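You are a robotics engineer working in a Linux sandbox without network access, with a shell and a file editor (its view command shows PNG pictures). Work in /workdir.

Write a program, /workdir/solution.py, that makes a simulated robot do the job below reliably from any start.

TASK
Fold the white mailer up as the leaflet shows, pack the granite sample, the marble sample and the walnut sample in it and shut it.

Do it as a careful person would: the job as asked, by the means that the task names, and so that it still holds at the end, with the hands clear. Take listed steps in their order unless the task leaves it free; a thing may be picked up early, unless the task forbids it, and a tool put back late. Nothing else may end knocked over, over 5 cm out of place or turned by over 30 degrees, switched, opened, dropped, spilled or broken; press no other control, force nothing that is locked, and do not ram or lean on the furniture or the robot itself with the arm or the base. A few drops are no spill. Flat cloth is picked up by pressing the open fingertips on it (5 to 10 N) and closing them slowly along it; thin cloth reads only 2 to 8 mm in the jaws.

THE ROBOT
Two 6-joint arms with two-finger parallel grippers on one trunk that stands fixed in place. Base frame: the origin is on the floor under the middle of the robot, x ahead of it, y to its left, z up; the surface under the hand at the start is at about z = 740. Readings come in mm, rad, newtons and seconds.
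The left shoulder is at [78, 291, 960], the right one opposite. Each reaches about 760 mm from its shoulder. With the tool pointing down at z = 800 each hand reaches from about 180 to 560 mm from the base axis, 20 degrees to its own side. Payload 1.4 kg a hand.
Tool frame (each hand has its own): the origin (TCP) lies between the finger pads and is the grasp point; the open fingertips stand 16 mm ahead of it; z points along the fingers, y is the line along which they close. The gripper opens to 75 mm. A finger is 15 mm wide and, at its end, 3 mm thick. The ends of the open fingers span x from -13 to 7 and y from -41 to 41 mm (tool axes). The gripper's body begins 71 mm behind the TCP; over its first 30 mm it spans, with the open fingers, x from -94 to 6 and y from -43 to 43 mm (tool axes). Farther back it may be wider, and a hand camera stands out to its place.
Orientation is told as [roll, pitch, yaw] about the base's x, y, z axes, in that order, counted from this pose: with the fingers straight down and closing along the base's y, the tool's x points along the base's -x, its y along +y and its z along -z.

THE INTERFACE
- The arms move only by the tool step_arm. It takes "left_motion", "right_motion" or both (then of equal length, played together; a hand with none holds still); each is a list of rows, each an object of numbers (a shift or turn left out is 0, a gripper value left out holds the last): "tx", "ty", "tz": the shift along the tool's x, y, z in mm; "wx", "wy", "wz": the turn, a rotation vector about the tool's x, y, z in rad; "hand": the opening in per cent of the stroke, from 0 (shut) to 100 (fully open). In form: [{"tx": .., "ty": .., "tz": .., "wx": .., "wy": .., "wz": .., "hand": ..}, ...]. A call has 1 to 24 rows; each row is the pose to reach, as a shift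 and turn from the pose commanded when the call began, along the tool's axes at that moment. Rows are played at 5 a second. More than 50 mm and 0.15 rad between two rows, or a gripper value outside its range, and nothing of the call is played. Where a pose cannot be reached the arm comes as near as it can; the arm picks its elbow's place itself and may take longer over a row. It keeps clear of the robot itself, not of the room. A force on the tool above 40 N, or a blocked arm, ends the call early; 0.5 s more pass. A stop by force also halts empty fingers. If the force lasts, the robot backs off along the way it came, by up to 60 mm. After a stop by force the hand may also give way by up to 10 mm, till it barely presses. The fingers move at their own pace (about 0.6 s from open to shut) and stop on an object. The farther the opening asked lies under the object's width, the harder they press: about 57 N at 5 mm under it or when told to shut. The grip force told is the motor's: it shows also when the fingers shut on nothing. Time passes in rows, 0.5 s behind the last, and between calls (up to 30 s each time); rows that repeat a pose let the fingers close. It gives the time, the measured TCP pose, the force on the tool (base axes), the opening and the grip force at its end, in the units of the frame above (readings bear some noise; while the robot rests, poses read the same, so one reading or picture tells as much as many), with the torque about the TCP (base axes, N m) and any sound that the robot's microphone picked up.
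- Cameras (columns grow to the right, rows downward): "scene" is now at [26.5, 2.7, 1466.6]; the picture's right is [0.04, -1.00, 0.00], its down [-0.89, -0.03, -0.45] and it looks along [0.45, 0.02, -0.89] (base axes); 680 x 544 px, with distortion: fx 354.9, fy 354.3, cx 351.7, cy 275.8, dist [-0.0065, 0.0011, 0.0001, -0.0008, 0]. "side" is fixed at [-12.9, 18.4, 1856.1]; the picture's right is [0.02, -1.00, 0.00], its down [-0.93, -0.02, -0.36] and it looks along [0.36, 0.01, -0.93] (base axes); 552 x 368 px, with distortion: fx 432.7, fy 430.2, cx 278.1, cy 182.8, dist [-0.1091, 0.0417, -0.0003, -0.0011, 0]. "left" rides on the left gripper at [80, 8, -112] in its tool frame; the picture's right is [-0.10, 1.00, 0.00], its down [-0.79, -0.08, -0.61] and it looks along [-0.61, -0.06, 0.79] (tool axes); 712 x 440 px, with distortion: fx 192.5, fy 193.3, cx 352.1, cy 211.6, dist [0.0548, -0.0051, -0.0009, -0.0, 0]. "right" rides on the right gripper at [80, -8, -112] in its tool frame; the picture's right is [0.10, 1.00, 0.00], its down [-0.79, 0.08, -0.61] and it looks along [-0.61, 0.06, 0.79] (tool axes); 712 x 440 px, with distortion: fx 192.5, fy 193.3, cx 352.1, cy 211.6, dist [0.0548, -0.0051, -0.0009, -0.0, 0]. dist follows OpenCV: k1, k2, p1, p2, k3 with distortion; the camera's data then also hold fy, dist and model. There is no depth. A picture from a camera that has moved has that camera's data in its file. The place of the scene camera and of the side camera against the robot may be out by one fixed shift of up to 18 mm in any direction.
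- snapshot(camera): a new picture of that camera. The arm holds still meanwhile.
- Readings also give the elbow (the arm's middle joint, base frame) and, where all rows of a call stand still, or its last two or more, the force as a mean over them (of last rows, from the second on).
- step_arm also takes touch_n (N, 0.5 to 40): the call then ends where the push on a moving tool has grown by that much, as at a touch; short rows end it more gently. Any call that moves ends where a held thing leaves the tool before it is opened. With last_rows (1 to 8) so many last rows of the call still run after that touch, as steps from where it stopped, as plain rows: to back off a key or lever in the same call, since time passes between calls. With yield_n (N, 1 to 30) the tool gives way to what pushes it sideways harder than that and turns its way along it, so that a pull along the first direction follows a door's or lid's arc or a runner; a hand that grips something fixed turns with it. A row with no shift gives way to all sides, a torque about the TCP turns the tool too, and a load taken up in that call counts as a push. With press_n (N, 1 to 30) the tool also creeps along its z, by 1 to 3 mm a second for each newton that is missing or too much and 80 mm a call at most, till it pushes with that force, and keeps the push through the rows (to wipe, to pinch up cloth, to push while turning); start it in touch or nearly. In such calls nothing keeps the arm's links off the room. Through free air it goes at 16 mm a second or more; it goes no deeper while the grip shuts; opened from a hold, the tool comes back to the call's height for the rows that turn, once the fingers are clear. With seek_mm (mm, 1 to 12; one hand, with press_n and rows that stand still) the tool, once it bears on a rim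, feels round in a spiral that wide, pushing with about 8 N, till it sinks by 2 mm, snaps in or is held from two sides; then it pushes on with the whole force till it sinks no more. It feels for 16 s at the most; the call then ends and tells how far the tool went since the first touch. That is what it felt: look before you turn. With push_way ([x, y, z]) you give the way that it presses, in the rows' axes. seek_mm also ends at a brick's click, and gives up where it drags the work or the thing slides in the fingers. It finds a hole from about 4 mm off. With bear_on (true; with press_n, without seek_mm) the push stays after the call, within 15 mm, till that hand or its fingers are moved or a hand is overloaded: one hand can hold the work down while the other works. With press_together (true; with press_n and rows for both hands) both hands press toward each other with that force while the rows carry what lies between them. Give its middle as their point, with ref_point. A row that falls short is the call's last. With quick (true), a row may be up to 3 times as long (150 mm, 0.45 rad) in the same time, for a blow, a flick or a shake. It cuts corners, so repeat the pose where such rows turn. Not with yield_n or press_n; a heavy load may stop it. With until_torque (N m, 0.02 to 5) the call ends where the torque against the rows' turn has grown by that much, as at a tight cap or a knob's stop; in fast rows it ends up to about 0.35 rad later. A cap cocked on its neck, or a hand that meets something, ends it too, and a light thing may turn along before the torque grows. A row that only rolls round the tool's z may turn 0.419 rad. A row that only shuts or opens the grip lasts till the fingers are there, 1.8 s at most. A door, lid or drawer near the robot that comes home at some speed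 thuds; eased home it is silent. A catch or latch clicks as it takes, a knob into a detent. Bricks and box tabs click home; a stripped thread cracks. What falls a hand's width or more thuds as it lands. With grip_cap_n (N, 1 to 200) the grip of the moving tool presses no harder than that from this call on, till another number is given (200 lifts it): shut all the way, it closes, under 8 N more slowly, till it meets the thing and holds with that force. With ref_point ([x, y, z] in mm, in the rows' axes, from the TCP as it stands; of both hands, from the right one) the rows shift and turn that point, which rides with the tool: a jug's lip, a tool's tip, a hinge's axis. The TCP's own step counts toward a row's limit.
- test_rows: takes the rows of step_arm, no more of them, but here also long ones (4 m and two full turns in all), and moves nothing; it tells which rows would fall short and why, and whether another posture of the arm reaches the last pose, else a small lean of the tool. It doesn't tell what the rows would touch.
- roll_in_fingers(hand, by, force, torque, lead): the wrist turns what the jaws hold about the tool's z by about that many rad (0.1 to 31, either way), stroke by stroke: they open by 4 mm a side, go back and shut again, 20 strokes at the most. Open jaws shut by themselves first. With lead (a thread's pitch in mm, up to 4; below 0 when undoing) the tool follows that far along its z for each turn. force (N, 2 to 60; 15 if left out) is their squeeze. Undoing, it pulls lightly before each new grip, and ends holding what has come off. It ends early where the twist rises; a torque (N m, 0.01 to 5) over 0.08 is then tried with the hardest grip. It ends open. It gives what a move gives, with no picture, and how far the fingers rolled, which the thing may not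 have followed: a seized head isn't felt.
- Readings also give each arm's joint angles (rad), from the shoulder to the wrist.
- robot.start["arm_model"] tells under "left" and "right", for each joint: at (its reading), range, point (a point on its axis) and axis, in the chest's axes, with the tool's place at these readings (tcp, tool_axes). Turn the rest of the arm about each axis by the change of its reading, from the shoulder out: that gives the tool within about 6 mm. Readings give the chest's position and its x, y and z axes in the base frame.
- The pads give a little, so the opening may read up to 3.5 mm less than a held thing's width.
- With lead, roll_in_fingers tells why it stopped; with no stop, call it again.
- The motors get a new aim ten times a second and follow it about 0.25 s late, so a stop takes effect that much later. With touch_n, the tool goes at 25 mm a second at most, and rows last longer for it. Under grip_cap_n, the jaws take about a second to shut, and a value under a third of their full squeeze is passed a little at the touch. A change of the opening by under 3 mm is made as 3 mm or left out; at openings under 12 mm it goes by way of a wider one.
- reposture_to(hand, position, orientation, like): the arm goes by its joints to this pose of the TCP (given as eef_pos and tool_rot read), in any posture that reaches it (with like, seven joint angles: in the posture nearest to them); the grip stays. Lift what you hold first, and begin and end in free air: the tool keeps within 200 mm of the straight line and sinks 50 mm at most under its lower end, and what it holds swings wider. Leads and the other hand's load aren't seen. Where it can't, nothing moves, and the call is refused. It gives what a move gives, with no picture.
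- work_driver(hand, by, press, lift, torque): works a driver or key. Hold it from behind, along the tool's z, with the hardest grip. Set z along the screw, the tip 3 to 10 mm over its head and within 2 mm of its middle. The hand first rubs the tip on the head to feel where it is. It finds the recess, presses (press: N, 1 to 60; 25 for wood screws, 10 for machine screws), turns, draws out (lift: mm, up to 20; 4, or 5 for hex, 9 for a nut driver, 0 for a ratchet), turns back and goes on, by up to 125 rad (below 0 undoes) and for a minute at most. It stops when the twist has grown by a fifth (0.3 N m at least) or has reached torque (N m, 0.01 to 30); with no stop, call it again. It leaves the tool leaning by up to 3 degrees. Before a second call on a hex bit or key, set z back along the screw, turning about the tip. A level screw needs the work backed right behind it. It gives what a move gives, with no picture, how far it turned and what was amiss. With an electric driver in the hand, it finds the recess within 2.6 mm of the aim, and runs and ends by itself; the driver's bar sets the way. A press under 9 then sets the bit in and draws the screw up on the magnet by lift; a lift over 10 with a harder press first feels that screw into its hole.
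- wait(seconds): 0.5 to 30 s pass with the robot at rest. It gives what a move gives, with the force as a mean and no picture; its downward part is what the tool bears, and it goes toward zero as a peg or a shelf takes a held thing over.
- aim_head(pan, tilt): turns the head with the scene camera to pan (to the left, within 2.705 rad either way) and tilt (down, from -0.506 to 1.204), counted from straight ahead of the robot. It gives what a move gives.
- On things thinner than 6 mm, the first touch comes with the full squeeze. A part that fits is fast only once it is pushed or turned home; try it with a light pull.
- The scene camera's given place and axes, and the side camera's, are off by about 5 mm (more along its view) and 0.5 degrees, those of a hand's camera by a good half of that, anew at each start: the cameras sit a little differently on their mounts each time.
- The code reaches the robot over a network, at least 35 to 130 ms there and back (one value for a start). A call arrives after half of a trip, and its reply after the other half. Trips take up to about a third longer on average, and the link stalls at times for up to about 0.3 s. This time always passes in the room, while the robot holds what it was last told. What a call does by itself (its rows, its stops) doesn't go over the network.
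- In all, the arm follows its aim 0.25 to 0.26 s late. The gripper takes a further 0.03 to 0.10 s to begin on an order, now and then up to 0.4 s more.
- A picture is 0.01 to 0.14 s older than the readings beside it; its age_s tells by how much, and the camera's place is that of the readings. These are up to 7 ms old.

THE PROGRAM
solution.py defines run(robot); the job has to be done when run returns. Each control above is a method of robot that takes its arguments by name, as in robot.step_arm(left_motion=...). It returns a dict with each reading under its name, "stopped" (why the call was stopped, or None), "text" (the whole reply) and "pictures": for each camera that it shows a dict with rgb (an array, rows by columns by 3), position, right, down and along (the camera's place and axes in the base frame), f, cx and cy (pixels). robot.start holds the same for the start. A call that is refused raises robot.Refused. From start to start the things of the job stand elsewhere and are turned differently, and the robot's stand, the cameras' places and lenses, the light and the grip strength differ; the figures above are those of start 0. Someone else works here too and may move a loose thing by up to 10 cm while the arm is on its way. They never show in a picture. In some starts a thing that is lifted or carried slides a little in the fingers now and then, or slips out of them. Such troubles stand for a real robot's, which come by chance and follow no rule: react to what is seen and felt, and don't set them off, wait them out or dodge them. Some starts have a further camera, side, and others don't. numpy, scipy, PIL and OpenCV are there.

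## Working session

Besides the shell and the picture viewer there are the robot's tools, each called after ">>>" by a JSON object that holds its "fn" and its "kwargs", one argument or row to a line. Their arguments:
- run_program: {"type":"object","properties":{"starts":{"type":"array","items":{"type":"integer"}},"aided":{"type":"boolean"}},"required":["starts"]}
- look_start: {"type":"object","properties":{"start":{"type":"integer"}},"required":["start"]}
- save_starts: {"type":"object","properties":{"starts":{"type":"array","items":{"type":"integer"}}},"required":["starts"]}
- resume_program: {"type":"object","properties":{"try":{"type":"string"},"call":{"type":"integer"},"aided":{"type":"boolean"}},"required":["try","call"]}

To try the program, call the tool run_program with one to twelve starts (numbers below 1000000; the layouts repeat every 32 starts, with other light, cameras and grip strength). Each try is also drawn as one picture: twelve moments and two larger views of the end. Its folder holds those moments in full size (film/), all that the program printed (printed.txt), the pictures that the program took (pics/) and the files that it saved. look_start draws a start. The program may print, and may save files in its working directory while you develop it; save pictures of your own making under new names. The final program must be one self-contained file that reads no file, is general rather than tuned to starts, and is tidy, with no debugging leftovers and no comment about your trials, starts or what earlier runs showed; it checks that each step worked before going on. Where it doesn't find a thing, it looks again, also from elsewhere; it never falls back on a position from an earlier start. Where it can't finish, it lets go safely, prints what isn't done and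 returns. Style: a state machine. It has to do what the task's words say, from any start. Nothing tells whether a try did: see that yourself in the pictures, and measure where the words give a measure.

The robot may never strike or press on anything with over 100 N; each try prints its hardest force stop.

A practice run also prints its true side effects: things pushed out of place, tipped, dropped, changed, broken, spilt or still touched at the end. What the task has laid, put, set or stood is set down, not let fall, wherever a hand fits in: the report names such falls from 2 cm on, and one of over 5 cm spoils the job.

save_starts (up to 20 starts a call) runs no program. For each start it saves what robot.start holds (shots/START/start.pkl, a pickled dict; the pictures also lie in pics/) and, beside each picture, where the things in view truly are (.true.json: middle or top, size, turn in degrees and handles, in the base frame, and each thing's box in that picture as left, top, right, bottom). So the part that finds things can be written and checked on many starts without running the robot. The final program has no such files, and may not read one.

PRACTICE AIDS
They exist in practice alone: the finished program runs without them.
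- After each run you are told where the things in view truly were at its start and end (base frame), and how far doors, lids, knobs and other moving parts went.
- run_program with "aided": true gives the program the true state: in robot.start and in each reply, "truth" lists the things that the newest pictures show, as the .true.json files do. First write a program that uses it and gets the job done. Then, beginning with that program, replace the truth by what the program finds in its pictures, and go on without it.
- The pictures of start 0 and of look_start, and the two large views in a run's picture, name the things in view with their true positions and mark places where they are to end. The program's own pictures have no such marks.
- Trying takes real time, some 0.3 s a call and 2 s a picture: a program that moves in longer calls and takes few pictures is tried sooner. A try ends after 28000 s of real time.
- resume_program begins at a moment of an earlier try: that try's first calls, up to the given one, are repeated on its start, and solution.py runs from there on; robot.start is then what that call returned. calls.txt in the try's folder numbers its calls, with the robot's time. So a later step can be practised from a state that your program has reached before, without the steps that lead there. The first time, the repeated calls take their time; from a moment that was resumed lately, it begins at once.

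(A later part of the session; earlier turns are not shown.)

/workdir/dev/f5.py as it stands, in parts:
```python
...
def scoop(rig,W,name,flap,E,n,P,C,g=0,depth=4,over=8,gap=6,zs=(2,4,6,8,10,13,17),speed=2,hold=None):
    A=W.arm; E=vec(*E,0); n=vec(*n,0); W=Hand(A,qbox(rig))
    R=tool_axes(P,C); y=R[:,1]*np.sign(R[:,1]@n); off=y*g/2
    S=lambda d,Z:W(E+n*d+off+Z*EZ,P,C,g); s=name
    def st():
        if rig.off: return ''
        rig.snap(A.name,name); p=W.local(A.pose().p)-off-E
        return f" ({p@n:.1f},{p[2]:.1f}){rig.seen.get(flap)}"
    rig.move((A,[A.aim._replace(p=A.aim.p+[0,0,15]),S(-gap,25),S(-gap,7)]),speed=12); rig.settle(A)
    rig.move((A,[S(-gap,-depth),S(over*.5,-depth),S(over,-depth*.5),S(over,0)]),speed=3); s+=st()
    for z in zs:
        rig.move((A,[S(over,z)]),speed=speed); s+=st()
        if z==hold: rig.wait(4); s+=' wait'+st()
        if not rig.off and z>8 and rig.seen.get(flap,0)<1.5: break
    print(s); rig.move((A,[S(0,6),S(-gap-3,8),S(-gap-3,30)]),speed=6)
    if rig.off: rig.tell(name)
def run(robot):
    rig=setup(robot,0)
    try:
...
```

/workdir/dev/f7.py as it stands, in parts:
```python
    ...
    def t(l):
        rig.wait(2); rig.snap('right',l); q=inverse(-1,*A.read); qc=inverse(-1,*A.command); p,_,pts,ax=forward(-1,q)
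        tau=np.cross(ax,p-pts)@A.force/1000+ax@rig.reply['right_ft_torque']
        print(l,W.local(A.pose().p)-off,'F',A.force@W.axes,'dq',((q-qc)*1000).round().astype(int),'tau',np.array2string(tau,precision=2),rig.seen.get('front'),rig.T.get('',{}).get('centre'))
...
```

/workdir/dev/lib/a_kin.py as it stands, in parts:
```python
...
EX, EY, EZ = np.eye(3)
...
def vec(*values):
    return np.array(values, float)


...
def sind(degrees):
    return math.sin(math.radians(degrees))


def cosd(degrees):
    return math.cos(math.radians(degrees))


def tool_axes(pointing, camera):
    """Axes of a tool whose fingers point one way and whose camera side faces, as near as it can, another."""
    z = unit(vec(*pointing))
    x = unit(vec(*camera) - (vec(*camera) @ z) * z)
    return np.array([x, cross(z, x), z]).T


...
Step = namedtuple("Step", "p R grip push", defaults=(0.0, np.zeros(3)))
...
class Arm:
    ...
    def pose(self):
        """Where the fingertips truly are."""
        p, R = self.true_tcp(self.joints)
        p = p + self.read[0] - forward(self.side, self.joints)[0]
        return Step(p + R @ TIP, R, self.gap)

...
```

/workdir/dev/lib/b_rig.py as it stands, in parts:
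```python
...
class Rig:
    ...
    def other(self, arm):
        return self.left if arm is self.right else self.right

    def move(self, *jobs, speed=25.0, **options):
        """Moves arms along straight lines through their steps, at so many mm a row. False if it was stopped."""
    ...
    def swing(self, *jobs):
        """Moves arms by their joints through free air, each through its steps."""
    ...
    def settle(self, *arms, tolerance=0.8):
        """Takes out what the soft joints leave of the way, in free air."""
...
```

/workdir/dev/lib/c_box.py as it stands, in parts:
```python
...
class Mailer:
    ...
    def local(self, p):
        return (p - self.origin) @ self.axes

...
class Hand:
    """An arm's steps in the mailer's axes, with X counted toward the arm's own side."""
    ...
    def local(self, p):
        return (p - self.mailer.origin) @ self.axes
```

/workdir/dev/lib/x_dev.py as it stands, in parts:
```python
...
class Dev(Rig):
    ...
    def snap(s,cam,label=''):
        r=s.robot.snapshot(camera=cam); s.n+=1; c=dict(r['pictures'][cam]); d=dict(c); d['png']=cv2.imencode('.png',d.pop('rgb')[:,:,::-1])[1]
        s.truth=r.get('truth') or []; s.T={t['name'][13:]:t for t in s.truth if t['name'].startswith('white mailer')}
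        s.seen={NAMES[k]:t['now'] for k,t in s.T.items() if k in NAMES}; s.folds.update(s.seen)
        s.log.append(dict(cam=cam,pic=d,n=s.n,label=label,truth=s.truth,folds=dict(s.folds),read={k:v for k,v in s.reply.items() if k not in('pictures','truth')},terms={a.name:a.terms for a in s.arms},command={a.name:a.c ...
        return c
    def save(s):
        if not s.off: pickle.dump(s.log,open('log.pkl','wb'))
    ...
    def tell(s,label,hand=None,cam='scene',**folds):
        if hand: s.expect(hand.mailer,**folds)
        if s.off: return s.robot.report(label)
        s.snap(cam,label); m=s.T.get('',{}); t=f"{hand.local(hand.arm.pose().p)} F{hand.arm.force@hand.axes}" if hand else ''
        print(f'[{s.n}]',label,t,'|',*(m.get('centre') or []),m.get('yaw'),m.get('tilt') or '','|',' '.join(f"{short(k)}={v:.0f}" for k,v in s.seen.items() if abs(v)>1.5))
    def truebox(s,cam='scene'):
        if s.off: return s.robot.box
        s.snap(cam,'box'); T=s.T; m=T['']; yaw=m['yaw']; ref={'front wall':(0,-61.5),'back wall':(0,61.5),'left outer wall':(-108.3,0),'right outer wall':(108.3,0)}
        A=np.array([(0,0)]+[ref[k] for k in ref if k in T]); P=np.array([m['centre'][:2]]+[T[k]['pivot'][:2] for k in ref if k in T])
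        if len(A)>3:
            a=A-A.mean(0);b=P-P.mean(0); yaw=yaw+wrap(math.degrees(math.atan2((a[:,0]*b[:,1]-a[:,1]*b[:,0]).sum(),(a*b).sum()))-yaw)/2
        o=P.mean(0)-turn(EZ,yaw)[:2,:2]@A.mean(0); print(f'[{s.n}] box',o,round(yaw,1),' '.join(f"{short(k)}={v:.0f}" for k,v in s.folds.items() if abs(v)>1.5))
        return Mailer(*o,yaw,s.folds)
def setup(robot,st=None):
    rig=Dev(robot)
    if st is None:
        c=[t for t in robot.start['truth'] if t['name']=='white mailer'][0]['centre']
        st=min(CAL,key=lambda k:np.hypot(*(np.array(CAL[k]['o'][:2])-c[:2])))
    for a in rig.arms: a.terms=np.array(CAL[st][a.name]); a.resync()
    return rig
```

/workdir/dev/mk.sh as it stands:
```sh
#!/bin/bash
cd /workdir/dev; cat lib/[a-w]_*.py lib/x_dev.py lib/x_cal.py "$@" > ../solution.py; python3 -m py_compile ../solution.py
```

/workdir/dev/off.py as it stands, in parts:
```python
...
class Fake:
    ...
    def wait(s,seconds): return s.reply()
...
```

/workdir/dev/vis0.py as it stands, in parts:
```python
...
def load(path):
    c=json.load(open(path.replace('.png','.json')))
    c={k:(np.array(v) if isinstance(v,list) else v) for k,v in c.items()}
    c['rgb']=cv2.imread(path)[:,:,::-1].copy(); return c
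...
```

>>> {"fn": "resume_program", "kwargs": {
  "try": "019_start0",
  "call": 9,
  "aided": true
}}

```text
start 0: the program ran to its end; ended at 94 s after 65 calls; force stops 1, the hardest at 40 N; side effects: sample box is still touched; picture: runs/024_start0/film.png
truly, at the start (base frame, mm): white mailer middle [340.0, -38.0, 741.0], turned -83.0 degrees; granite sample middle [283.0, 331.0, 749.0], turned -8.0 degrees; white mailer inside top [344.0, -37.0, 743.0], turned -83.0 degrees; marble sample middle [475.0, 270.0, 749.0], turned -80.0 degrees; walnut sample middle [514.0, -388.0, 749.0], turned 160.0 degrees; white mailer right front ear middle [266.0, -180.0, 741.0], turned to -0.0 degrees (shut 90.0, open 0.0); white mailer right outer wall middle [358.0, -176.0, 741.0], turned to 0.0 degrees (shut 90.0, open 0.0); white mailer right wall top middle [362.0, -211.0, 741.0], turned to 0.0 degrees (shut 90.0, open 0.0); white mailer front wall middle [248.0, -49.0, 741.0], turned to 0.0 degrees (shut 90.0, open 0.0); white mailer left inner wall middle [313.0, 170.0, 741.0], turned to 0.0 degrees (shut 90.0, open 0.0); white mailer right inner wall middle [366.0, -245.0, 741.0], turned to 0.0 degrees (shut 90.0, open 0.0); white mailer left wall top middle [318.0, 136.0, 741.0], turned to 0.0 degrees (shut 90.0, open 0.0); white mailer left outer wall middle [322.0, 101.0, 741.0], turned to 0.0 degrees (shut 90.0, open 0.0); white mailer right back ear middle [448.0, -157.0, 741.0], turned to 0.0 degrees (shut 90.0, open 0.0); white mailer left front ear middle [232.0, 82.0, 741.0], turned to -0.0 degrees (shut 90.0, open 0.0); white mailer back wall middle [432.0, -26.0, 741.0], turned to -0.0 degrees (shut 90.0, open 0.0)
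truly, at the end (base frame, mm): white mailer middle [384.0, -4.0, 741.0], turned -89.0 degrees; granite sample middle [283.0, 331.0, 749.0], turned -8.0 degrees; white mailer inside top [388.0, -4.0, 743.0], turned -89.0 degrees; marble sample middle [475.0, 270.0, 749.0], turned -80.0 degrees; walnut sample middle [514.0, -388.0, 749.0], turned 160.0 degrees; white mailer back wall middle [477.0, -2.0, 742.0], turned to 0.0 degrees (shut 90.0, open 0.0); white mailer front wall middle [291.0, -5.0, 742.0], turned to 0.1 degrees (shut 90.0, open 0.0); white mailer right front ear middle [294.0, -138.0, 742.0], turned to 0.0 degrees (shut 90.0, open 0.0); white mailer left back ear middle [474.0, 130.0, 742.0], turned to 0.0 degrees (shut 90.0, open 0.0); white mailer left outer wall middle [382.0, 136.0, 742.0], turned to 0.0 degrees (shut 90.0, open 0.0); white mailer lid middle [568.0, -1.0, 742.0], turned to -0.0 degrees (shut 90.0, open 0.0); white mailer right outer wall middle [386.0, -144.0, 742.0], turned to 0.0 degrees (shut 90.0, open 0.0); white mailer right back ear middle [478.0, -135.0, 742.0], turned to 0.0 degrees (shut 90.0, open 0.0); white mailer right wall top middle [387.0, -179.0, 742.0], turned to 0.0 degrees (shut 90.0, open 0.0); white mailer left wall top middle [381.0, 171.0, 742.0], turned to 0.0 degrees (shut 90.0, open 0.0); white mailer left lid wing middle [567.0, 120.0, 742.0], turned to 0.0 degrees (shut 90.0, open 0.0)
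truly, parts that move: white mailer right front ear turns from 90 (shut) to 0 (open) degrees: -0 at the start, -0 to -0 on the way, 0 at the end; white mailer right outer wall turns from 90 (shut) to 0 (open) degrees: 0 at the start, 0 to 0.3 on the way, 0 at the end; white mailer right wall top turns from 90 (shut) to 0 (open) degrees: 0 at the start, 0 to 0.1 on the way, 0 at the end; white mailer front wall turns from 90 (shut) to 0 (open) degrees: 0 at the start, 0 to 11.3 on the way, 0.1 at the end; white mailer left inner wall turns from 90 (shut) to 0 (open) degrees: 0 at the start, 0 to 0 on the way, -0 at the end; white mailer right inner wall turns from 90 (shut) to 0 (open) degrees: 0 at the start, 0 to 0 on the way, -0 at the end; white mailer left wall top turns from 90 (shut) to 0 (open) degrees: 0 at the start, 0 to 0.1 on the way, 0 at the end; white mailer left outer wall turns from 90 (shut) to 0 (open) degrees: 0 at the start, 0 to 0.3 on the way, 0 at the end
 0.36] 0.0 [382.0, -2.0, 741.0]
push13 [  51.2 -127.5   -0.2] F [ -1.4 -12.   11.8] dq [  5  -7   4  81 -97  37] tau [ 3.22 -2.49  0.47  1.55 -1.53  0.46] 0.0 [382.0, -2.0, 741.0]
N10 [  52.4 -119.9    0.5] F [-0.8 -6.3  5. ] dq [  0  -3  10  61 -79  25] tau [ 1.67 -0.92  0.45  0.81 -0.88  0.27] -0.0 [383.0, -2.0, 741.0]
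N7 [  52.4 -119.8    0.7] F [-2.3 -6.   3.3] dq [  0  -4  18  52 -87  25] tau [ 1.92 -0.59  0.22  0.53 -1.11  0.25] -0.0 [383.0, -2.0, 741.0]
N4 [  52.  -119.6    1.6] F [ 0.8 -9.2 -0.2] dq [  0   2   9  65 -92  28] tau [ 2.03  1.15  2.38  1.3  -1.34  0.43] 0.5 [383.0, -2.0, 741.0]
N2 [  52.1 -119.4    1.9] F [-3.  -6.9 -1.7] dq [  0   3  10  65 -97  28] tau [ 2.31  0.81  0.85  0.31 -1.46  0.31] 0.7 [383.0, -2.0, 741.0]
N0 [  52.1 -119.     2.7] F [ 2.6 -7.7 -0.6] dq [  1   4  11  65 -96  31] tau [ 1.3   1.42  2.73  1.47 -1.04  0.34] 1.6 [383.0, -2.0, 741.0]
N-2 [  52.2 -118.9    3.3] F [ 0.6 -7.1 -1.7] dq [   1    4   12   66 -100   32] tau [ 1.57  1.34  2.05  0.95 -1.19  0.34] 2.0 [383.0, -2.0, 742.0]
N-4 [  52.9 -118.3    5. ] F [-3.2 -7.8 -2.6] dq [  -1    1   15   68 -105   28] tau [ 2.55  1.15  1.14  0.37 -1.61  0.37] 3.3 [383.0, -2.0, 742.0]
h2 [  53.1 -118.     6.8] F [-2.3 -7.3 -2.5] dq [  -2    1   15   67 -105   27] tau [ 2.25  1.19  1.3   0.46 -1.45  0.33] 5.0 [384.0, -3.0, 742.0]
h4 [  53.2 -117.8    8.2] F [-0.  -7.3 -3.4] dq [  -2    4   13   68 -104   27] tau [ 1.73  1.82  2.22  0.89 -1.33  0.36] 6.1 [384.0, -3.0, 742.0]
h6 [  53.6 -117.6   10. ] F [-0.1 -8.  -3.7] dq [  -3    4   14   66 -104   25] tau [ 1.94  1.91  2.34  0.9  -1.48  0.38] 7.6 [384.0, -3.0, 742.0]
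h9 [  53.8 -117.3   13.5] F [-0.4 -7.2 -4.1] dq [  -3    2   17   64 -100   26] tau [ 1.76  1.93  2.16  0.77 -1.4   0.4 ] 10.0 [384.0, -3.0, 742.0]
h12 [  53.9 -116.7   16.4] F [ 0.1 -5.6 -3.4] dq [ -2   3  15  64 -96  24] tau [ 1.33  1.61  1.85  0.66 -1.12  0.26] 10.6 [384.0, -3.0, 743.0]
h16 [  54.3 -116.2   20.4] F [-1.6 -5.8 -4.5] dq [ -3   2  17  61 -95  22] tau [ 1.7   1.7   1.51  0.34 -1.34  0.32] 11.3 [384.0, -3.0, 744.0]
   [60] ['stopped in row 2 (left hand): the force on the tool passed its limit at 40 N (the readings are from after the stop); the commanded pose is now the measured one']
h20 [  55.4 -116.3   24.9] F [ 0.4 -0.1  0.8] dq [ 0  0 -1  1  0  0] tau [-0.06 -0.12  0.07  0.16  0.05 -0.02] 0.1 [384.0, -4.0, 741.0]
h25 [ 46.  -88.8  38.5] F [-1.1  0.7 -1.6] dq [ 4  1  1 -6  7  2] tau [ 0.1   0.32 -0.19 -0.29 -0.17 -0.01] 0.1 [384.0, -4.0, 741.0]
```

```bash
cd /workdir; head -6 runs/024_start0/printed.txt; python3 - <<'EOF'
import pickle
log=pickle.load(open('/workdir/runs/024_start0/log.pkl','rb'))
for e in log[1:]: print(e['label'],e['read']['left_contact_force'],e['read']['left_eef_pos'],end='; ')
EOF
```

```text
[1] box [382.4  -1.5] -89.8 
pin [12.6 41.9  0.5] [ 2.1  0.5 27.5]
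free [  49.3 -131.2    9. ] F [ 1.4 -0.5  0. ] dq [-4  0  6 -6  0 -5] tau [-0.14  0.24  0.57  0.31  0.02  0.  ] 0.0 [382.0, -2.0, 741.0]
touch [  50.3 -132.1    0.1] F [ 1.  -1.7  7.5] dq [-2 -7  1  6 15 -4] tau [ 0.18 -1.95 -0.46  0.52 -0.01  0.08] 0.0 [382.0, -2.0, 741.0]
push8 [  51.2 -128.2   -0.3] F [-0.4 -9.6  9.8] dq [  1  -6   3  57 -65  24] tau [ 2.43 -1.99  0.56  1.38 -1.1   0.36] 0.0 [382.0, -2.0, 741.0]
push13 [  51.2 -127.5   -0.2] F [ -1.4 -12.   11.8] dq [  5  -7   4  81 -97  37] tau [ 3.22 -2.49  0.47  1.55 -1.53  0.46] 0.0 [382.0, -2.0, 741.0]
free [-0.5, 3.0, 27.6] [423.5, 21.6, 753.0]; touch [-0.7, 3.3, 26.9] [423.6, 21.6, 753.0]; push8 [1.6, 4.0, 26.6] [420.9, 22.6, 750.8]; push13 [3.9, 5.0, 26.4] [418.9, 22.8, 748.9]; N10 [3.0, 3.9, 26.6] [419.1, 22.8, 748.9]; N7 [3.5, 4.5, 26.8] [419.1, 22.8, 748.9]; N4 [3.5, 4.6, 26.7] [419.1, 22.8, 748.9]; N2 [3.6, 3.9, 25.9] [419.1, 22.7, 748.9]; N0 [4.2, 4.4, 26.2] [419.2, 22.7, 749.0]; N-2 [3.9, 4.7, 26.9] [419.3, 22.6, 749.0]; N-4 [3.8, 4.2, 26.1] [419.5, 22.3, 749.1]; h2 [4.1, 5.2, 26.0] [419.6, 22.3, 749.1]; h4 [3.3, 3.9, 27.2] [419.6, 22.2, 749.1]; h6 [4.4, 3.4, 27.0] [419.6, 22.0, 749.2]; h9 [5.3, 3.9, 26.4] [419.7, 21.9, 749.2]; h12 [5.0, 4.3, 26.5] [419.7, 21.9, 749.2]; h16 [3.9, 4.3, 26.1] [419.8, 21.9, 749.2]; h20 [-0.5, 2.7, 10.4] [428.7, 16.2, 757.1]; h25 [-1.0, 3.2, 11.2] [428.7, 16.2, 757.0]; 
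```

```bash
cd /workdir
sed -i 's/^STIFFNESS = .*/STIFFNESS = vec(240, 330, 220, 15, 13.5, 10)/' dev/lib/a_kin.py
cat > dev/g1.py <<'EOF'
def rest(rig,*arms):
    rig.swing(*[(a,Step(vec(300,300*a.side,900),tool_axes((0,0,-1),(-1,0,0)))) for a in arms or rig.arms])
def pin(rig,H,X,Y,pointing,camera,N=20):
    low=3+max(abs(tool_axes(pointing,camera)[2,0])*6,abs(tool_axes(pointing,camera)[2,1])*2)
    rig.swing((H.arm,H((X,Y,75),pointing,camera)))
    rig.move((H.arm,H((X,Y,low+6),pointing,camera)),speed=18); rig.settle(H.arm,tolerance=1.5)
    rig.move((H.arm,[H((X,Y,low-2),pointing,camera),H((X,Y,low-2),pointing,camera,push=(0,0,-N))]),speed=4); print('pin',H.local(H.arm.pose().p),H.arm.force@H.axes)
def unpin(rig,H,dx=0,dy=0,dz=75):
    a=H.arm.aim._replace(push=np.zeros(3)); rig.move((H.arm,[a,a._replace(p=a.p+8*EZ),a._replace(p=a.p+H.axes@(dx,dy,dz))]),speed=15)
def scoop(rig,W,hinge,out,r,camera,F,T,top,brace=0,G=28):
    A=W.arm; hinge=vec(*hinge,0); out=vec(*out,0); P=-out*.19-EZ; y=tool_axes(P,camera)[:,1]; off=y*np.sign(y[2])*G/2
    def S(r,a,z=0,along=0,up=0):
        d,n=out*cosd(a)+EZ*sind(a),EZ*cosd(a)-out*sind(a)
        return W(hinge+d*r+z*EZ+off,P,camera,G,n*up-d*along)
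    def where():
        p=W.local(A.pose().p)-off-hinge; return vec(math.hypot(p@out,p[2]),math.degrees(math.atan2(p[2],p@out)))
    rig.swing((A,S(r+6,0,60))); rig.move((A,S(r+6,0,8)),speed=15); rig.settle(A)
    rig.move((A,[S(r+6,0),S(r+6,0,0,0,-7)]),speed=3); z=0 if rig.off else (W.local(A.pose().p)-off)[2]; s=f'scoop z={z:.1f}'
    H=rig.other(A); jobs=[(H,H.aim._replace(push=H.aim.push+W.axes@out*brace))] if brace else []
    rig.move((A,[S(r+6,0,z,F/2,-4-F*.6),S(r-2,0,z,F,-4-F*.9)]),*jobs,speed=3); s+=f' {where()} F{A.force@W.axes}'
    rig.move((A,[S(r-2,0,z,F,-F*k) for k in(.9,.6,.3,0)]),speed=3); s+=f' {where()} F{A.force@W.axes}'
    rig.move((A,[S(r-2,a,z,F,min(T,T*a/9)) for a in(3,6,9,15)]),speed=3); s+=f' {where()} F{A.force@W.axes}'
    rig.move((A,[S(r-2,a,z,F,T) for a in np.linspace(15,top,5)]),speed=4); print(s,where(),A.force@W.axes); rig.tell('top',W,A.name)
    rig.wait(2.5)
    jobs=[(H,H.aim._replace(push=H.aim.push*EZ))] if brace else []
    rig.move((A,[S(r,top*.8,0,F*.7,T/2),S(r+3,top*.7),S(r+25,top*.7),S(r+25,top*.7,30)]),*jobs,speed=10)
def front_wall(rig,box):
    W,H=Hand(rig.right,box),Hand(rig.left,box); A=W.arm; t=lambda l,c='scene',**k:rig.tell(l,W,c,**k)
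    pin(rig,H,-10,22,(-.6,0,-1),(1,0,0),22)
    scoop(rig,W,(30,-61.5),(0,-1),63.2,(1,0,0),8,3.3,60,brace=4); t('raised',front=30)
    P,C=(-.55,.3,-1),(0,-1,0)
    def arc(r,a,push=0,side=7): return W((86,-61.5-r*cosd(a)-side*sind(a),1.5+r*sind(a)-side*cosd(a)),P,C,0,(0,push*sind(a),push*cosd(a)))
    return
def wing(rig,box):
    W,H=Hand(rig.right,box),Hand(rig.left,box); A=W.arm; t=lambda l,c='scene',**k:rig.tell(l,W,c,**k)
    scoop(rig,W,(97,192),(1,0),55,(0,-1,0),5,2,45); t('raised',right_wing=22)
def run(robot):
    rig=setup(robot,0)
    try:
        box=rig.truebox(); front_wall(rig,box); wing(rig,box)
    finally: rig.save()
EOF
dev/mk.sh g1.py;  python3 dev/off.py 385 0 -90
```

```text
pin [ 21.5   0.8 -20.5] [0. 0. 0.]
scoop z=0.0 [39.5  0.4] F[0. 0. 0.] [34.3 13.3] F[0. 0. 0.] [38.2 41.3] F[0. 0. 0.] [56.5 80.8] [0. 0. 0.]
top [[0.37, -0.13, -0.92], [0.0, 0.22, -0.98]] hands=2 l.finger~floor
raised [[0.37, -0.07, -0.92], [0.03, 0.14, -0.99]] hands=16 l.finger~floor
scoop z=0.0 [43.1 -9.9] F[0. 0. 0.] [35.3  7.8] F[0. 0. 0.] [37.1 32.3] F[0. 0. 0.] [44.7 61.2] [0. 0. 0.]
top [[0.37, -0.07, -0.92], [-0.33, 0.18, -0.93]] hands=1 l.finger~floor
raised [[0.37, -0.07, -0.92], [-0.27, 0.19, -0.94]] l.finger~floor
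rows 160
```

```bash
cd /workdir; python3 - <<'EOF'
s=open('dev/g1.py').read()
s=s[:s.index("def front_wall")]+'''
def aside(rig,W,Y=-20): rig.swing((W.arm,W((230,Y,130),(-.3,0,-1),(.3,-1,0))))
def front_wall(rig,box):
    W,H=Hand(rig.right,box),Hand(rig.left,box); A=W.arm; t=lambda l,c='scene',**k:rig.tell(l,W,c,**k)
    pin(rig,H,-5,25,(-.6,-.2,-1),(1,0,0),22)
    scoop(rig,W,(32,-61.5),(0,-1),63.2,(1,0,0),8,3.3,55,brace=4); t('raised',front=28)
    P,C=(-.5,.4,-1),(1,-.6,0)
    def arc(r,a,push=0,side=6): return W((90,-61.5-r*cosd(a)-side*sind(a),1.5+r*sind(a)-side*cosd(a)),P,C,0,(0,push*sind(a),push*cosd(a)))
    rig.move((A,[W((90,-140,60),P,C),W((90,-138,12),P,C),W((90,-124,12),P,C)]),speed=12); t('behind')
    rig.move((A,[arc(60,35,2),arc(56,50,3.5),arc(52,70,3.5),arc(50,90,3.5)]),speed=6); t('90',front=90)
    P=(-.55,.1,-1)
    rig.move((A,[arc(50,a,4) for a in(105,120,138)]),speed=6); t('138',front=138); rig.wait(5); t('138')
    rig.move((A,[arc(50,a) for a in(120,100,80,65)]+[W((90,-105,85),P,C)]),speed=12); t('free',front=80)
    aside(rig,W); unpin(rig,H,20,0)
def wing(rig,box):
    W,H=Hand(rig.right,box),Hand(rig.left,box); A=W.arm; t=lambda l,c='scene',**k:rig.tell(l,W,c,**k)
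    pin(rig,H,10,5,(-.55,.3,-1),(1,0,0),22)
    scoop(rig,W,(97,192),(1,0),55,(0,-1,0),5,2,45); t('raised',right_wing=22)
def run(robot):
    rig=setup(robot,0)
    try:
        box=rig.truebox(); front_wall(rig,box); wing(rig,rig.truebox())
    finally: rig.save()
'''
open('dev/g1.py','w').write(s)
EOF
dev/mk.sh g1.py;  python3 dev/off.py 385 0 -90 | grep -v ^scoop
```

```text
pin [ 19.9  21.9 -19.8] [0. 0. 0.]
top [[0.37, -0.24, -0.9], [0.0, 0.23, -0.97]] l.finger~floor
raised [[0.38, -0.18, -0.91], [0.03, 0.14, -0.99]] l.finger~floor
behind [[0.38, -0.18, -0.91], [-0.41, 0.29, -0.87]] r handx=12 l.finger~floor
90 [[0.38, -0.18, -0.91], [-0.42, 0.34, -0.84]] l.finger~floor
138 [[0.38, -0.18, -0.91], [-0.47, 0.08, -0.88]] l.finger~floor
138 [[0.38, -0.18, -0.91], [-0.47, 0.08, -0.88]] l.finger~floor
free [[0.38, -0.18, -0.91], [-0.47, 0.04, -0.88]] l.finger~floor
pin [ 46.6 -37.4 -26.2] [0. 0. 0.]
top [[0.32, 0.11, -0.94], [-0.33, 0.18, -0.93]] l.finger~floor l.finger~front l.body~front
raised [[0.32, 0.11, -0.94], [-0.27, 0.19, -0.94]] l.finger~floor l.finger~front l.body~front
rows 250
```

>>> {"fn": "resume_program", "kwargs": {
  "try": "019_start0",
  "call": 9,
  "aided": true
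}}

```text
start 0: the program ran to its end; ended at 102 s after 50 calls; force stops 0; side effects: sample box is still touched; picture: runs/025_start0/film.png
truly, at the start (base frame, mm): white mailer middle [340.0, -38.0, 741.0], turned -83.0 degrees; granite sample middle [283.0, 331.0, 749.0], turned -8.0 degrees; white mailer inside top [344.0, -37.0, 743.0], turned -83.0 degrees; marble sample middle [475.0, 270.0, 749.0], turned -80.0 degrees; walnut sample middle [514.0, -388.0, 749.0], turned 160.0 degrees; white mailer right front ear middle [266.0, -180.0, 741.0], turned to -0.0 degrees (shut 90.0, open 0.0); white mailer right outer wall middle [358.0, -176.0, 741.0], turned to 0.0 degrees (shut 90.0, open 0.0); white mailer right wall top middle [362.0, -211.0, 741.0], turned to 0.0 degrees (shut 90.0, open 0.0); white mailer front wall middle [248.0, -49.0, 741.0], turned to 0.0 degrees (shut 90.0, open 0.0); white mailer left inner wall middle [313.0, 170.0, 741.0], turned to 0.0 degrees (shut 90.0, open 0.0); white mailer right inner wall middle [366.0, -245.0, 741.0], turned to 0.0 degrees (shut 90.0, open 0.0); white mailer left wall top middle [318.0, 136.0, 741.0], turned to 0.0 degrees (shut 90.0, open 0.0); white mailer left outer wall middle [322.0, 101.0, 741.0], turned to 0.0 degrees (shut 90.0, open 0.0); white mailer right back ear middle [448.0, -157.0, 741.0], turned to 0.0 degrees (shut 90.0, open 0.0); white mailer left front ear middle [232.0, 82.0, 741.0], turned to -0.0 degrees (shut 90.0, open 0.0); white mailer back wall middle [432.0, -26.0, 741.0], turned to -0.0 degrees (shut 90.0, open 0.0)
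truly, at the end (base frame, mm): white mailer middle [383.0, -1.0, 741.0], turned -89.0 degrees; granite sample middle [283.0, 331.0, 749.0], turned -8.0 degrees; white mailer inside top [387.0, -1.0, 743.0], turned -89.0 degrees; marble sample middle [475.0, 270.0, 749.0], turned -80.0 degrees; walnut sample middle [514.0, -388.0, 749.0], turned 160.0 degrees; white mailer right lid wing middle [570.0, -119.0, 742.0], turned to -0.1 degrees (shut 90.0, open 0.0); white mailer back wall middle [476.0, 0.0, 742.0], turned to 0.0 degrees (shut 90.0, open 0.0); white mailer front wall middle [290.0, -2.0, 742.0], turned to 0.1 degrees (shut 90.0, open 0.0); white mailer left outer wall middle [381.0, 139.0, 742.0], turned to 0.0 degrees (shut 90.0, open 0.0); white mailer right back ear middle [476.0, -132.0, 742.0], turned to 0.0 degrees (shut 90.0, open 0.0); white mailer left back ear middle [473.0, 132.0, 742.0], turned to 0.0 degrees (shut 90.0, open 0.0); white mailer left front ear middle [289.0, 130.0, 742.0], turned to 0.0 degrees (shut 90.0, open 0.0); white mailer right outer wall middle [384.0, -141.0, 742.0], turned to 0.0 degrees (shut 90.0, open 0.0); white mailer left wall top middle [380.0, 174.0, 742.0], turned to 0.1 degrees (shut 90.0, open 0.0); white mailer right front ear middle [293.0, -135.0, 742.0], turned to 0.0 degrees (shut 90.0, open 0.0); white mailer lid middle [567.0, 1.0, 742.0], turned to 0.1 degrees (shut 90.0, open 0.0)
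truly, parts that move: white mailer right front ear turns from 90 (shut) to 0 (open) degrees: -0 at the start, -0 to -0 on the way, 0 at the end; white mailer right outer wall turns from 90 (shut) to 0 (open) degrees: 0 at the start, 0 to 0 on the way, 0 at the end; white mailer right wall top turns from 90 (shut) to 0 (open) degrees: 0 at the start, 0 to 0.1 on the way, 0.1 at the end; white mailer front wall turns from 90 (shut) to 0 (open) degrees: 0 at the start, 0 to 12.3 on the way, 0.1 at the end; white mailer left inner wall turns from 90 (shut) to 0 (open) degrees: 0 at the start, 0 to 0 on the way, -0 at the end; white mailer right inner wall turns from 90 (shut) to 0 (open) degrees: 0 at the start, 0 to 0 on the way, -0 at the end; white mailer left wall top turns from 90 (shut) to 0 (open) degrees: 0 at the start, 0 to 0.1 on the way, 0.1 at the end; white mailer left outer wall turns from 90 (shut) to 0 (open) degrees: 0 at the start, 0 to 0 on the way, 0 at the end
[1] box [382.4  -1.5] -89.8 
pin [-0.7 21.8  0.5] [ 1.4 -0.8 26.7]
scoop z=-0.1 [66.6 -0.4] F[ -0.3 -12.1  14. ] [59.   1.5] F[-4.8 -6.   0.2] [59.  15.3] F[-0.7 -6.7 -5.8] [55.6 76.6] [ 1.6 -1.4 -1. ]
[16] top [ 24.9 -60.6  56.7] F[ 1.6 -1.4 -1. ] | 382.0 -1.0 741.0 -90.0  | 
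[19] raised [  32.5 -117.4   87.5] F[-0.1  0.7 -2.7] | 382.0 -1.0 741.0 -90.0  | 
[21] behind [  90.5 -125.7   12.3] F[ 0.4 -1.5  1.2] | 382.0 -1.0 741.0 -90.0  | 
[23] 90 [ 87.6 -52.9  58.5] F[ 1.3 -2.3  0.8] | 382.0 -2.0 741.0 -90.0  | 
[25] 138 [ 92.1 -17.2  39.4] F[ 1.7 -4.8  1. ] | 382.0 -2.0 741.0 -90.0  | 
[27] 138 [ 92.  -17.   39.6] F[ 0.1 -2.8  0.6] | 382.0 -2.0 741.0 -90.0  | 
[29] free [  90.1 -106.5   83.8] F[ 1.1 -0.1 -2.3] | 382.0 -2.0 741.0 -90.0  | 
[32] box [382.4  -1.6] -89.8 
pin [17.9 -0.4 -2.5] [ 0.6 -1.3 24.4]
scoop z=-0.7 [56.   2.2] F[ 9.4 -6.3 17.4] [50.2  2. ] F[ 7.  -6.2  3.4] [49.7 11.8] F[ 5.1  0.8 -2.6] [43.2 60.5] [-0.4  0.8 -1.1]
[47] top [104.5 189.7  40.2] F[-0.4  0.8 -1.1] | 383.0 -1.0 741.0 -89.0  | 
[50] raised [150.5 191.5  71.7] F[-1.2  2.3 -1.1] | 383.0 -1.0 741.0 -89.0  |
```

```bash
cd /workdir; cat > dev/f8.py <<'EOF'
def run(robot):
    rig=setup(robot,0); box=rig.truebox()
    W,H=Hand(rig.right,box),Hand(rig.left,box); A=W.arm; C=(0,-1,0)
    def t(l):
        rig.snap('right',l); p=W.local(A.pose().p); f=rig.seen
        if 'right outer' not in f or 'right inner' not in f: rig.snap('scene',l); f=f|rig.seen
        print(l,'r,a',vec(math.hypot(p[0]-108.3,p[2]),math.degrees(math.atan2(p[2]-1.5,p[0]-108.3))),'F',(A.force@W.axes)[::2],[f.get('right '+k) for k in('outer','top','inner')],end=' | ' if l[0]!='.' else '\n')
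    T=lambda t:(-sind(t),0,-cosd(t))
    try:
        pin(rig,H,-40,0,(-.6,0,-1),(1,0,0),20)
        rig.swing((A,W((252,0,50),T(0),C))); rig.move((A,W((250,0,6),T(0),C)),speed=15); rig.settle(A)
        rig.move((A,[W((249,0,-4),T(0),C),W((228,0,-4),T(0),C),W((228,0,0),T(0),C)]),speed=3); t('.0')
        for z in(6,12,18,24): rig.move((A,W((228,0,z),T(0),C)),speed=3); t('.z%d'%z)
        rig.move((A,[W((226,0,28),T(30),C),W((225,0,30),T(50),C),W((218,0,25),T(50),C)]),speed=3); t('.under')
        def arc(a,r=122): return W((108.3+r*cosd(a)+3*sind(a),0,1.5+r*sind(a)-3*cosd(a)),T(50),C)
        for a in(10,15,20,25,30,20,10,4,20,30,40,50,35,20,35,50,65,80,95,80,65,50):
            rig.move((A,arc(a)),speed=8); t('.%d'%a)
    finally: rig.save()
EOF
sed -i '/^def run/,$d' dev/g1.py; dev/mk.sh g1.py f8.py
```

```text
(no output)
```

>>> {"fn": "resume_program", "kwargs": {
  "try": "019_start0",
  "call": 9,
  "aided": true
}}

```text
start 0: the program ran to its end; ended at 68 s after 65 calls; force stops 0; side effects: sample box is still touched; sample box right inner is still touched; picture: runs/026_start0/film.png
truly, at the start (base frame, mm): white mailer middle [340.0, -38.0, 741.0], turned -83.0 degrees; granite sample middle [283.0, 331.0, 749.0], turned -8.0 degrees; white mailer inside top [344.0, -37.0, 743.0], turned -83.0 degrees; marble sample middle [475.0, 270.0, 749.0], turned -80.0 degrees; walnut sample middle [514.0, -388.0, 749.0], turned 160.0 degrees; white mailer right front ear middle [266.0, -180.0, 741.0], turned to -0.0 degrees (shut 90.0, open 0.0); white mailer right outer wall middle [358.0, -176.0, 741.0], turned to 0.0 degrees (shut 90.0, open 0.0); white mailer right wall top middle [362.0, -211.0, 741.0], turned to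 0.0 degrees (shut 90.0, open 0.0); white mailer front wall middle [248.0, -49.0, 741.0], turned to 0.0 degrees (shut 90.0, open 0.0); white mailer left inner wall middle [313.0, 170.0, 741.0], turned to 0.0 degrees (shut 90.0, open 0.0); white mailer right inner wall middle [366.0, -245.0, 741.0], turned to 0.0 degrees (shut 90.0, open 0.0); white mailer left wall top middle [318.0, 136.0, 741.0], turned to 0.0 degrees (shut 90.0, open 0.0); white mailer left outer wall middle [322.0, 101.0, 741.0], turned to 0.0 degrees (shut 90.0, open 0.0); white mailer right back ear middle [448.0, -157.0, 741.0], turned to 0.0 degrees (shut 90.0, open 0.0); white mailer left front ear middle [232.0, 82.0, 741.0], turned to -0.0 degrees (shut 90.0, open 0.0); white mailer back wall middle [432.0, -26.0, 741.0], turned to -0.0 degrees (shut 90.0, open 0.0)
truly, at the end (base frame, mm): white mailer middle [382.0, -2.0, 741.0], turned -90.0 degrees; granite sample middle [283.0, 331.0, 749.0], turned -8.0 degrees; white mailer inside top [386.0, -2.0, 743.0], turned -90.0 degrees; marble sample middle [475.0, 270.0, 749.0], turned -80.0 degrees; walnut sample middle [514.0, -388.0, 749.0], turned 160.0 degrees; white mailer right inner wall middle [383.0, -174.0, 819.0], turned to 2.0 degrees (shut 90.0, open 0.0); white mailer right wall top middle [383.0, -154.0, 792.0], turned to 2.1 degrees (shut 90.0, open 0.0); white mailer right outer wall middle [383.0, -131.0, 765.0], turned to 48.8 degrees (shut 90.0, open 0.0); white mailer front wall middle [290.0, -2.0, 742.0], turned to 0.0 degrees (shut 90.0, open 0.0); white mailer back wall middle [476.0, -1.0, 741.0], turned to 0.0 degrees (shut 90.0, open 0.0); white mailer right front ear middle [291.0, -134.0, 742.0], turned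 to 0.0 degrees (shut 90.0, open 0.0); white mailer right back ear middle [474.0, -134.0, 742.0], turned to 0.0 degrees (shut 90.0, open 0.0); white mailer left outer wall middle [382.0, 138.0, 741.0], turned to -0.0 degrees (shut 90.0, open 0.0); white mailer lid middle [567.0, -1.0, 741.0], turned to -0.0 degrees (shut 90.0, open 0.0); white mailer left front ear middle [290.0, 131.0, 742.0], turned to 0.0 degrees (shut 90.0, open 0.0); white mailer left back ear middle [474.0, 131.0, 742.0], turned to 0.0 degrees (shut 90.0, open 0.0)
truly, parts that move: white mailer right front ear turns from 90 (shut) to 0 (open) degrees: -0 at the start, -0 to -0 on the way, 0 at the end; white mailer right outer wall turns from 90 (shut) to 0 (open) degrees: 0 at the start, 0 to 88.7 on the way, 48.8 at the end; white mailer right wall top turns from 90 (shut) to 0 (open) degrees: 0 at the start, 0 to 11.8 on the way, 2.1 at the end; white mailer front wall turns from 90 (shut) to 0 (open) degrees: 0 at the start, 0 to 0 on the way, 0 at the end; white mailer left inner wall turns from 90 (shut) to 0 (open) degrees: 0 at the start, 0 to 0 on the way, -0 at the end; white mailer right inner wall turns from 90 (shut) to 0 (open) degrees: 0 at the start, 0 to 11.7 on the way, 2 at the end; white mailer left wall top turns from 90 (shut) to 0 (open) degrees: 0 at the start, 0 to 0.1 on the way, 0.1 at the end; white mailer left outer wall turns from 90 (shut) to 0 (open) degrees: 0 at the start, 0 to 0 on the way, -0 at the end
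[1] box [382.4  -1.5] -89.8 
pin [-33.5  -3.5   0.3] [ 2.2 -1.2 25.7]
.0 r,a [132.1  -0.6] F [ 4.2 -0.7] [0.3, 0.1, 0.0]
.z6 r,a [132.    1.6] F [ 4.  -1.1] [1.6, 1.1, 1.0]
.z12 r,a [131.9   4.4] F [ 3.1 -1.8] [3.1, 2.5, 2.3]
.z18 r,a [131.8   7. ] F [ 3.9 -2. ] [4.5, 3.7, 3.4]
.z24 r,a [131.9   9.6] F [ 1.8 -0.9] [6.7, 4.2, 3.8]
.under r,a [122.5   7.2] F [7.7 0.4] [0.0, 11.8, 11.7]
.10 r,a [125.4   6.7] F [0.6 1.2] [5.9, 5.5, 5.2]
.15 r,a [124.5  10.9] F [ 3.  -4.5] [9.7, 5.6, 5.1]
.20 r,a [124.   16.1] F [ 2.3 -2.4] [13.4, 7.0, 6.2]
.25 r,a [123.7  21.1] F [ 2.8 -2.5] [17.1, 8.0, 7.2]
.30 r,a [123.9  26.3] F [ 2.4 -2.5] [20.9, 9.0, 8.1]
.20 r,a [123.7  17.2] F [-0.4  2.7] [14.8, 6.8, 6.4]
.10 r,a [124.    8.2] F [-0.6  2.6] [9.8, 3.6, 3.4]
.4 r,a [124.3   2.3] F [-0.   2.2] [6.6, 1.6, 1.6]
.20 r,a [124.2  16.7] F [ 1.7 -1.6] [16.1, 4.8, 4.2]
.30 r,a [123.5  26.5] F [ 2.  -2.4] [22.7, 7.4, 6.5]
.40 r,a [122.8  36.3] F [ 1.3 -2.4] [30.7, 8.6, 7.7]
.50 r,a [122.2  46.8] F [ 2.1 -1.6] [40.5, 9.1, 8.2]
.35 r,a [123.3  33.2] F [-1.  -0.2] [31.5, 5.4, 5.0]
.20 r,a [122.9  19.1] F [0.3 2.3] [21.2, 2.7, 2.6]
.35 r,a [121.9  32.2] F [ 2.6 -1.1] [31.2, 4.4, 3.8]
.50 r,a [122.2  47. ] F [ 2.6 -2.4] [43.3, 6.2, 5.4]
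.65 r,a [122.1  61.9] F [ 2.  -1.2] [57.7, 6.8, 5.9]
.80 r,a [120.4  77.6] F [ 2.4 -2.2] [73.3, 6.7, 5.8]
.95 r,a [122.7  93.1] F [1.2 0.4] [88.7, 6.7, 5.8]
.80 r,a [122.3  78.5] F [-0.   0.8] [76.2, 4.8, 4.4]
.65 r,a [122.7  63.1] F [-1.9  0.5] [62.4, 3.4, 3.2]
.50 r,a [123.4  48.2] F [-1.  1.] [48.8, 2.1, 2.0]
```

```bash
cd /workdir
python3 - <<'EOF'
s=open('dev/g1.py').read()
s=s.replace("""    rig.move((A,[S(r-2,a,z,F,min(T,T*a/9)) for a in(3,6,9,15)]),speed=3); s+=f' {where()} F{A.force@W.axes}'
    rig.move((A,[S(r-2,a,z,F,T) for a in np.linspace(15,top,5)]),speed=4); print(s,where(),A.force@W.axes); rig.tell('top',W,A.name)
""","""    print(s)
    for a in(6,12,18,25,35,top):
        rig.move((A,[S(r-4,a,z,F,T*min(1,a/18))]),speed=3); rig.tell(str(where()),W,A.name)
""").replace("S(r-2,0","S(r-4,0")
s=s.replace("pin(rig,H,-5,25,(-.6,-.2,-1),(1,0,0),22)","pin(rig,H,-15,12,(-.6,-.25,-1),(1,0,0),24)").replace("8,3.3,55,brace=4)","12,5,45,brace=7)")
s=s.replace("    aside(rig,W); unpin(rig,H,20,0)","    aside(rig,W); unpin(rig,H,20,0,90)")
s=s.replace("pin(rig,H,10,5,(-.55,.3,-1),(1,0,0),22)","pin(rig,H,45,185,(-.3,.3,-1),(1,-.7,0),20)").replace("(0,-1,0),5,2,45)","(0,-1,0),8,3,45,brace=4)")
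s=s.replace("    P,C=(-.5,.4,-1),(1,-.6,0)\n","    unpin(rig,H,0,0,40); pin(rig,H,0,25,(-.6,-.2,-1),(1,0,0),20)\n    P,C=(-.5,.4,-1),(1,-.6,0)\n")
open('dev/g1.py','w').write(s)
EOF
cat > dev/f9.py <<'EOF'
def run(robot):
    rig=setup(robot,0)
    try:
        box=rig.truebox(); front_wall(rig,box); wing(rig,rig.truebox())
    finally: rig.save()
EOF
dev/mk.sh g1.py f9.py;  python3 dev/off.py 385 0 -90 | grep -E 'hands|Trouble|handx|wristx|joints'
```

```text
[40.2 77. ] [[0.35, -0.31, -0.88], [-0.0, 0.32, -0.95]] hands=18 l.finger~floor
[46.4 82.8] [[0.35, -0.31, -0.88], [-0.01, 0.31, -0.95]] hands=14 l.finger~floor
[51.4 87.3] [[0.35, -0.31, -0.88], [-0.01, 0.3, -0.95]] hands=12 l.finger~floor
behind [[0.39, -0.18, -0.9], [-0.41, 0.29, -0.87]] r handx=12 l.finger~floor
```

>>> {"fn": "resume_program", "kwargs": {
  "try": "019_start0",
  "call": 9,
  "aided": true
}}

```text
start 0: the program ran to its end; ended at 114 s after 73 calls; force stops 0; side effects: sample box lid is still touched; picture: runs/027_start0/film.png
truly, at the start (base frame, mm): white mailer middle [340.0, -38.0, 741.0], turned -83.0 degrees; granite sample middle [283.0, 331.0, 749.0], turned -8.0 degrees; white mailer inside top [344.0, -37.0, 743.0], turned -83.0 degrees; marble sample middle [475.0, 270.0, 749.0], turned -80.0 degrees; walnut sample middle [514.0, -388.0, 749.0], turned 160.0 degrees; white mailer right front ear middle [266.0, -180.0, 741.0], turned to -0.0 degrees (shut 90.0, open 0.0); white mailer right outer wall middle [358.0, -176.0, 741.0], turned to 0.0 degrees (shut 90.0, open 0.0); white mailer right wall top middle [362.0, -211.0, 741.0], turned to 0.0 degrees (shut 90.0, open 0.0); white mailer front wall middle [248.0, -49.0, 741.0], turned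 to 0.0 degrees (shut 90.0, open 0.0); white mailer left inner wall middle [313.0, 170.0, 741.0], turned to 0.0 degrees (shut 90.0, open 0.0); white mailer right inner wall middle [366.0, -245.0, 741.0], turned to 0.0 degrees (shut 90.0, open 0.0); white mailer left wall top middle [318.0, 136.0, 741.0], turned to 0.0 degrees (shut 90.0, open 0.0); white mailer left outer wall middle [322.0, 101.0, 741.0], turned to 0.0 degrees (shut 90.0, open 0.0); white mailer right back ear middle [448.0, -157.0, 741.0], turned to 0.0 degrees (shut 90.0, open 0.0); white mailer left front ear middle [232.0, 82.0, 741.0], turned to -0.0 degrees (shut 90.0, open 0.0); white mailer back wall middle [432.0, -26.0, 741.0], turned to -0.0 degrees (shut 90.0, open 0.0)
truly, at the end (base frame, mm): white mailer middle [382.0, -2.0, 742.0], turned -90.0 degrees; granite sample middle [283.0, 331.0, 749.0], turned -8.0 degrees; white mailer inside top [386.0, -2.0, 743.0], turned -90.0 degrees; marble sample middle [475.0, 270.0, 749.0], turned -80.0 degrees; walnut sample middle [514.0, -388.0, 749.0], turned 160.0 degrees; white mailer lid middle [567.0, -1.0, 741.0], turned to 0.0 degrees (shut 90.0, open 0.0); white mailer left lid wing middle [568.0, 119.0, 742.0], turned to 0.1 degrees (shut 90.0, open 0.0); white mailer right lid wing middle [568.0, -121.0, 747.0], turned to 14.3 degrees (shut 90.0, open 0.0); white mailer back wall middle [476.0, -2.0, 741.0], turned to -0.0 degrees (shut 90.0, open 0.0); white mailer tuck flap middle [655.0, -1.0, 741.0], turned to 0.0 degrees (shut 90.0, open 0.0); white mailer left back ear middle [474.0, 131.0, 742.0], turned to 0.0 degrees (shut 90.0, open 0.0); white mailer right back ear middle [475.0, -134.0, 742.0], turned to 0.0 degrees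 (shut 90.0, open 0.0); white mailer left outer wall middle [382.0, 138.0, 742.0], turned to 0.0 degrees (shut 90.0, open 0.0); white mailer right outer wall middle [383.0, -142.0, 742.0], turned to 0.0 degrees (shut 90.0, open 0.0); white mailer right wall top middle [383.0, -177.0, 742.0], turned to 0.1 degrees (shut 90.0, open 0.0); white mailer right inner wall middle [383.0, -211.0, 742.0], turned to -0.0 degrees (shut 90.0, open 0.0)
truly, parts that move: white mailer right front ear turns from 90 (shut) to 0 (open) degrees: -0 at the start, -0 to -0 on the way, 0 at the end; white mailer right outer wall turns from 90 (shut) to 0 (open) degrees: 0 at the start, 0 to 0 on the way, 0 at the end; white mailer right wall top turns from 90 (shut) to 0 (open) degrees: 0 at the start, 0 to 0.1 on the way, 0.1 at the end; white mailer front wall turns from 90 (shut) to 0 (open) degrees: 0 at the start, 0 to 22.4 on the way, 7.4 at the end; white mailer left inner wall turns from 90 (shut) to 0 (open) degrees: 0 at the start, 0 to 0 on the way, -0 at the end; white mailer right inner wall turns from 90 (shut) to 0 (open) degrees: 0 at the start, 0 to 0 on the way, -0 at the end; white mailer left wall top turns from 90 (shut) to 0 (open) degrees: 0 at the start, 0 to 0.1 on the way, 0.1 at the end; white mailer left outer wall turns from 90 (shut) to 0 (open) degrees: 0 at the start, 0 to 0 on the way, 0 at the end
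[1] box [382.4  -1.5] -89.8 
pin [-10.8   8.8  -0.1] [-0.6  2.2 27.8]
scoop z=-0.2 [65.7 -0.7] F[  1.5 -14.7  16.7] [57.1  1.3] F[  3.5 -11.6   1. ]
[15] [57.2  6.1] [  32.2 -104.6    8.7] F[  0.3 -11.4  -2.7] | 383.0 -1.0 741.0 -90.0  | front=4
[17] [57.5 12.7] [  32.2 -103.8   15.3] F[-2.7 -9.4 -1.7] | 383.0 -1.0 741.0 -90.0  | front=10
[19] [57.7 18.8] [  32.1 -102.4   21.2] F[  2.  -11.8  -3. ] | 383.0 -1.0 741.0 -90.0  | front=15
[21] [58.3 25.7] [  32.4 -100.2   27.9] F[-2.5 -9.4 -4.9] | 383.0 -1.0 741.0 -90.0  | front=22
[23] [45.7 68.3] [ 24.3 -64.6  45.1] F[-0.5 -0.5 -1. ] | 383.0 -1.0 741.0 -90.0  | front=7
[25] [51.3 85.9] [ 20.6 -51.4  53.8] F[ 3.  -1.6 -0.6] | 383.0 -1.0 741.0 -90.0  | front=7
[28] raised [  33.4 -123.    78.2] F[ 0.2  0.2 -2.3] | 383.0 -1.0 741.0 -90.0  | front=7
pin [ 3.2 23.   2.1] [-0.1 -1.1 25.1]
[35] behind [  90.4 -125.    12.6] F[ 0.6 -2.2  1.3] | 382.0 -2.0 741.0 -90.0  | front=7
[37] 90 [ 88.5 -54.2  58.7] F[ 0.6 -1.8  0.1] | 382.0 -2.0 741.0 -90.0  | front=7
[39] 138 [ 92.6 -18.6  40.4] F[ 0.4 -3.6  1.1] | 382.0 -2.0 741.0 -90.0  | front=7
[41] 138 [ 92.6 -18.4  40.5] F[ 0.8 -1.6  0.1] | 382.0 -2.0 741.0 -90.0  | front=7
[43] free [  91.4 -106.6   84.3] F[ 1.9 -2.1 -2.8] | 382.0 -2.0 741.0 -90.0  | front=7
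[46] box [382.4  -2. ] -89.9 front=7
pin [ 48.  180.   -1.7] [ 0.3 -0.5 23.3]
scoop z=-1.0 [55.2 -0.1] F[10.6 -5.9 17.7] [49.   1.7] F[  9.1 -12.3   3.2]
[60] [48.9  3.5] [132.  189.6   5.6] F[ 7.7  1.2 -1.9] | 382.0 -2.0 742.0 -90.0  | 
[62] [48.9 11.6] [131.2 189.7  12.5] F[ 8.3  1.  -1.7] | 382.0 -2.0 742.0 -90.0  | rw=7
[64] [49.3 16.9] [130.4 189.4  16.9] F[ 7.4  6.3 -1.4] | 382.0 -2.0 742.0 -90.0  | rw=12
[66] [49.6 21.7] [129.3 189.5  21. ] F[ 9.2 -0.7  0.2] | 382.0 -2.0 742.0 -90.0  | rw=17
[68] [50.  29.9] [126.6 189.5  27.5] F[10.6 -6.4  1. ] | 382.0 -2.0 742.0 -90.0  | rw=25
[70] [50.7 37.8] [123.3 189.6  33.7] F[ 8.7 -0.   2.2] | 382.0 -2.0 742.0 -90.0  | rw=33
[73] raised [150.  191.   73.6] F[ 1.1 -8.5 -1.1] | 382.0 -2.0 742.0 -90.0  | rw=14
```

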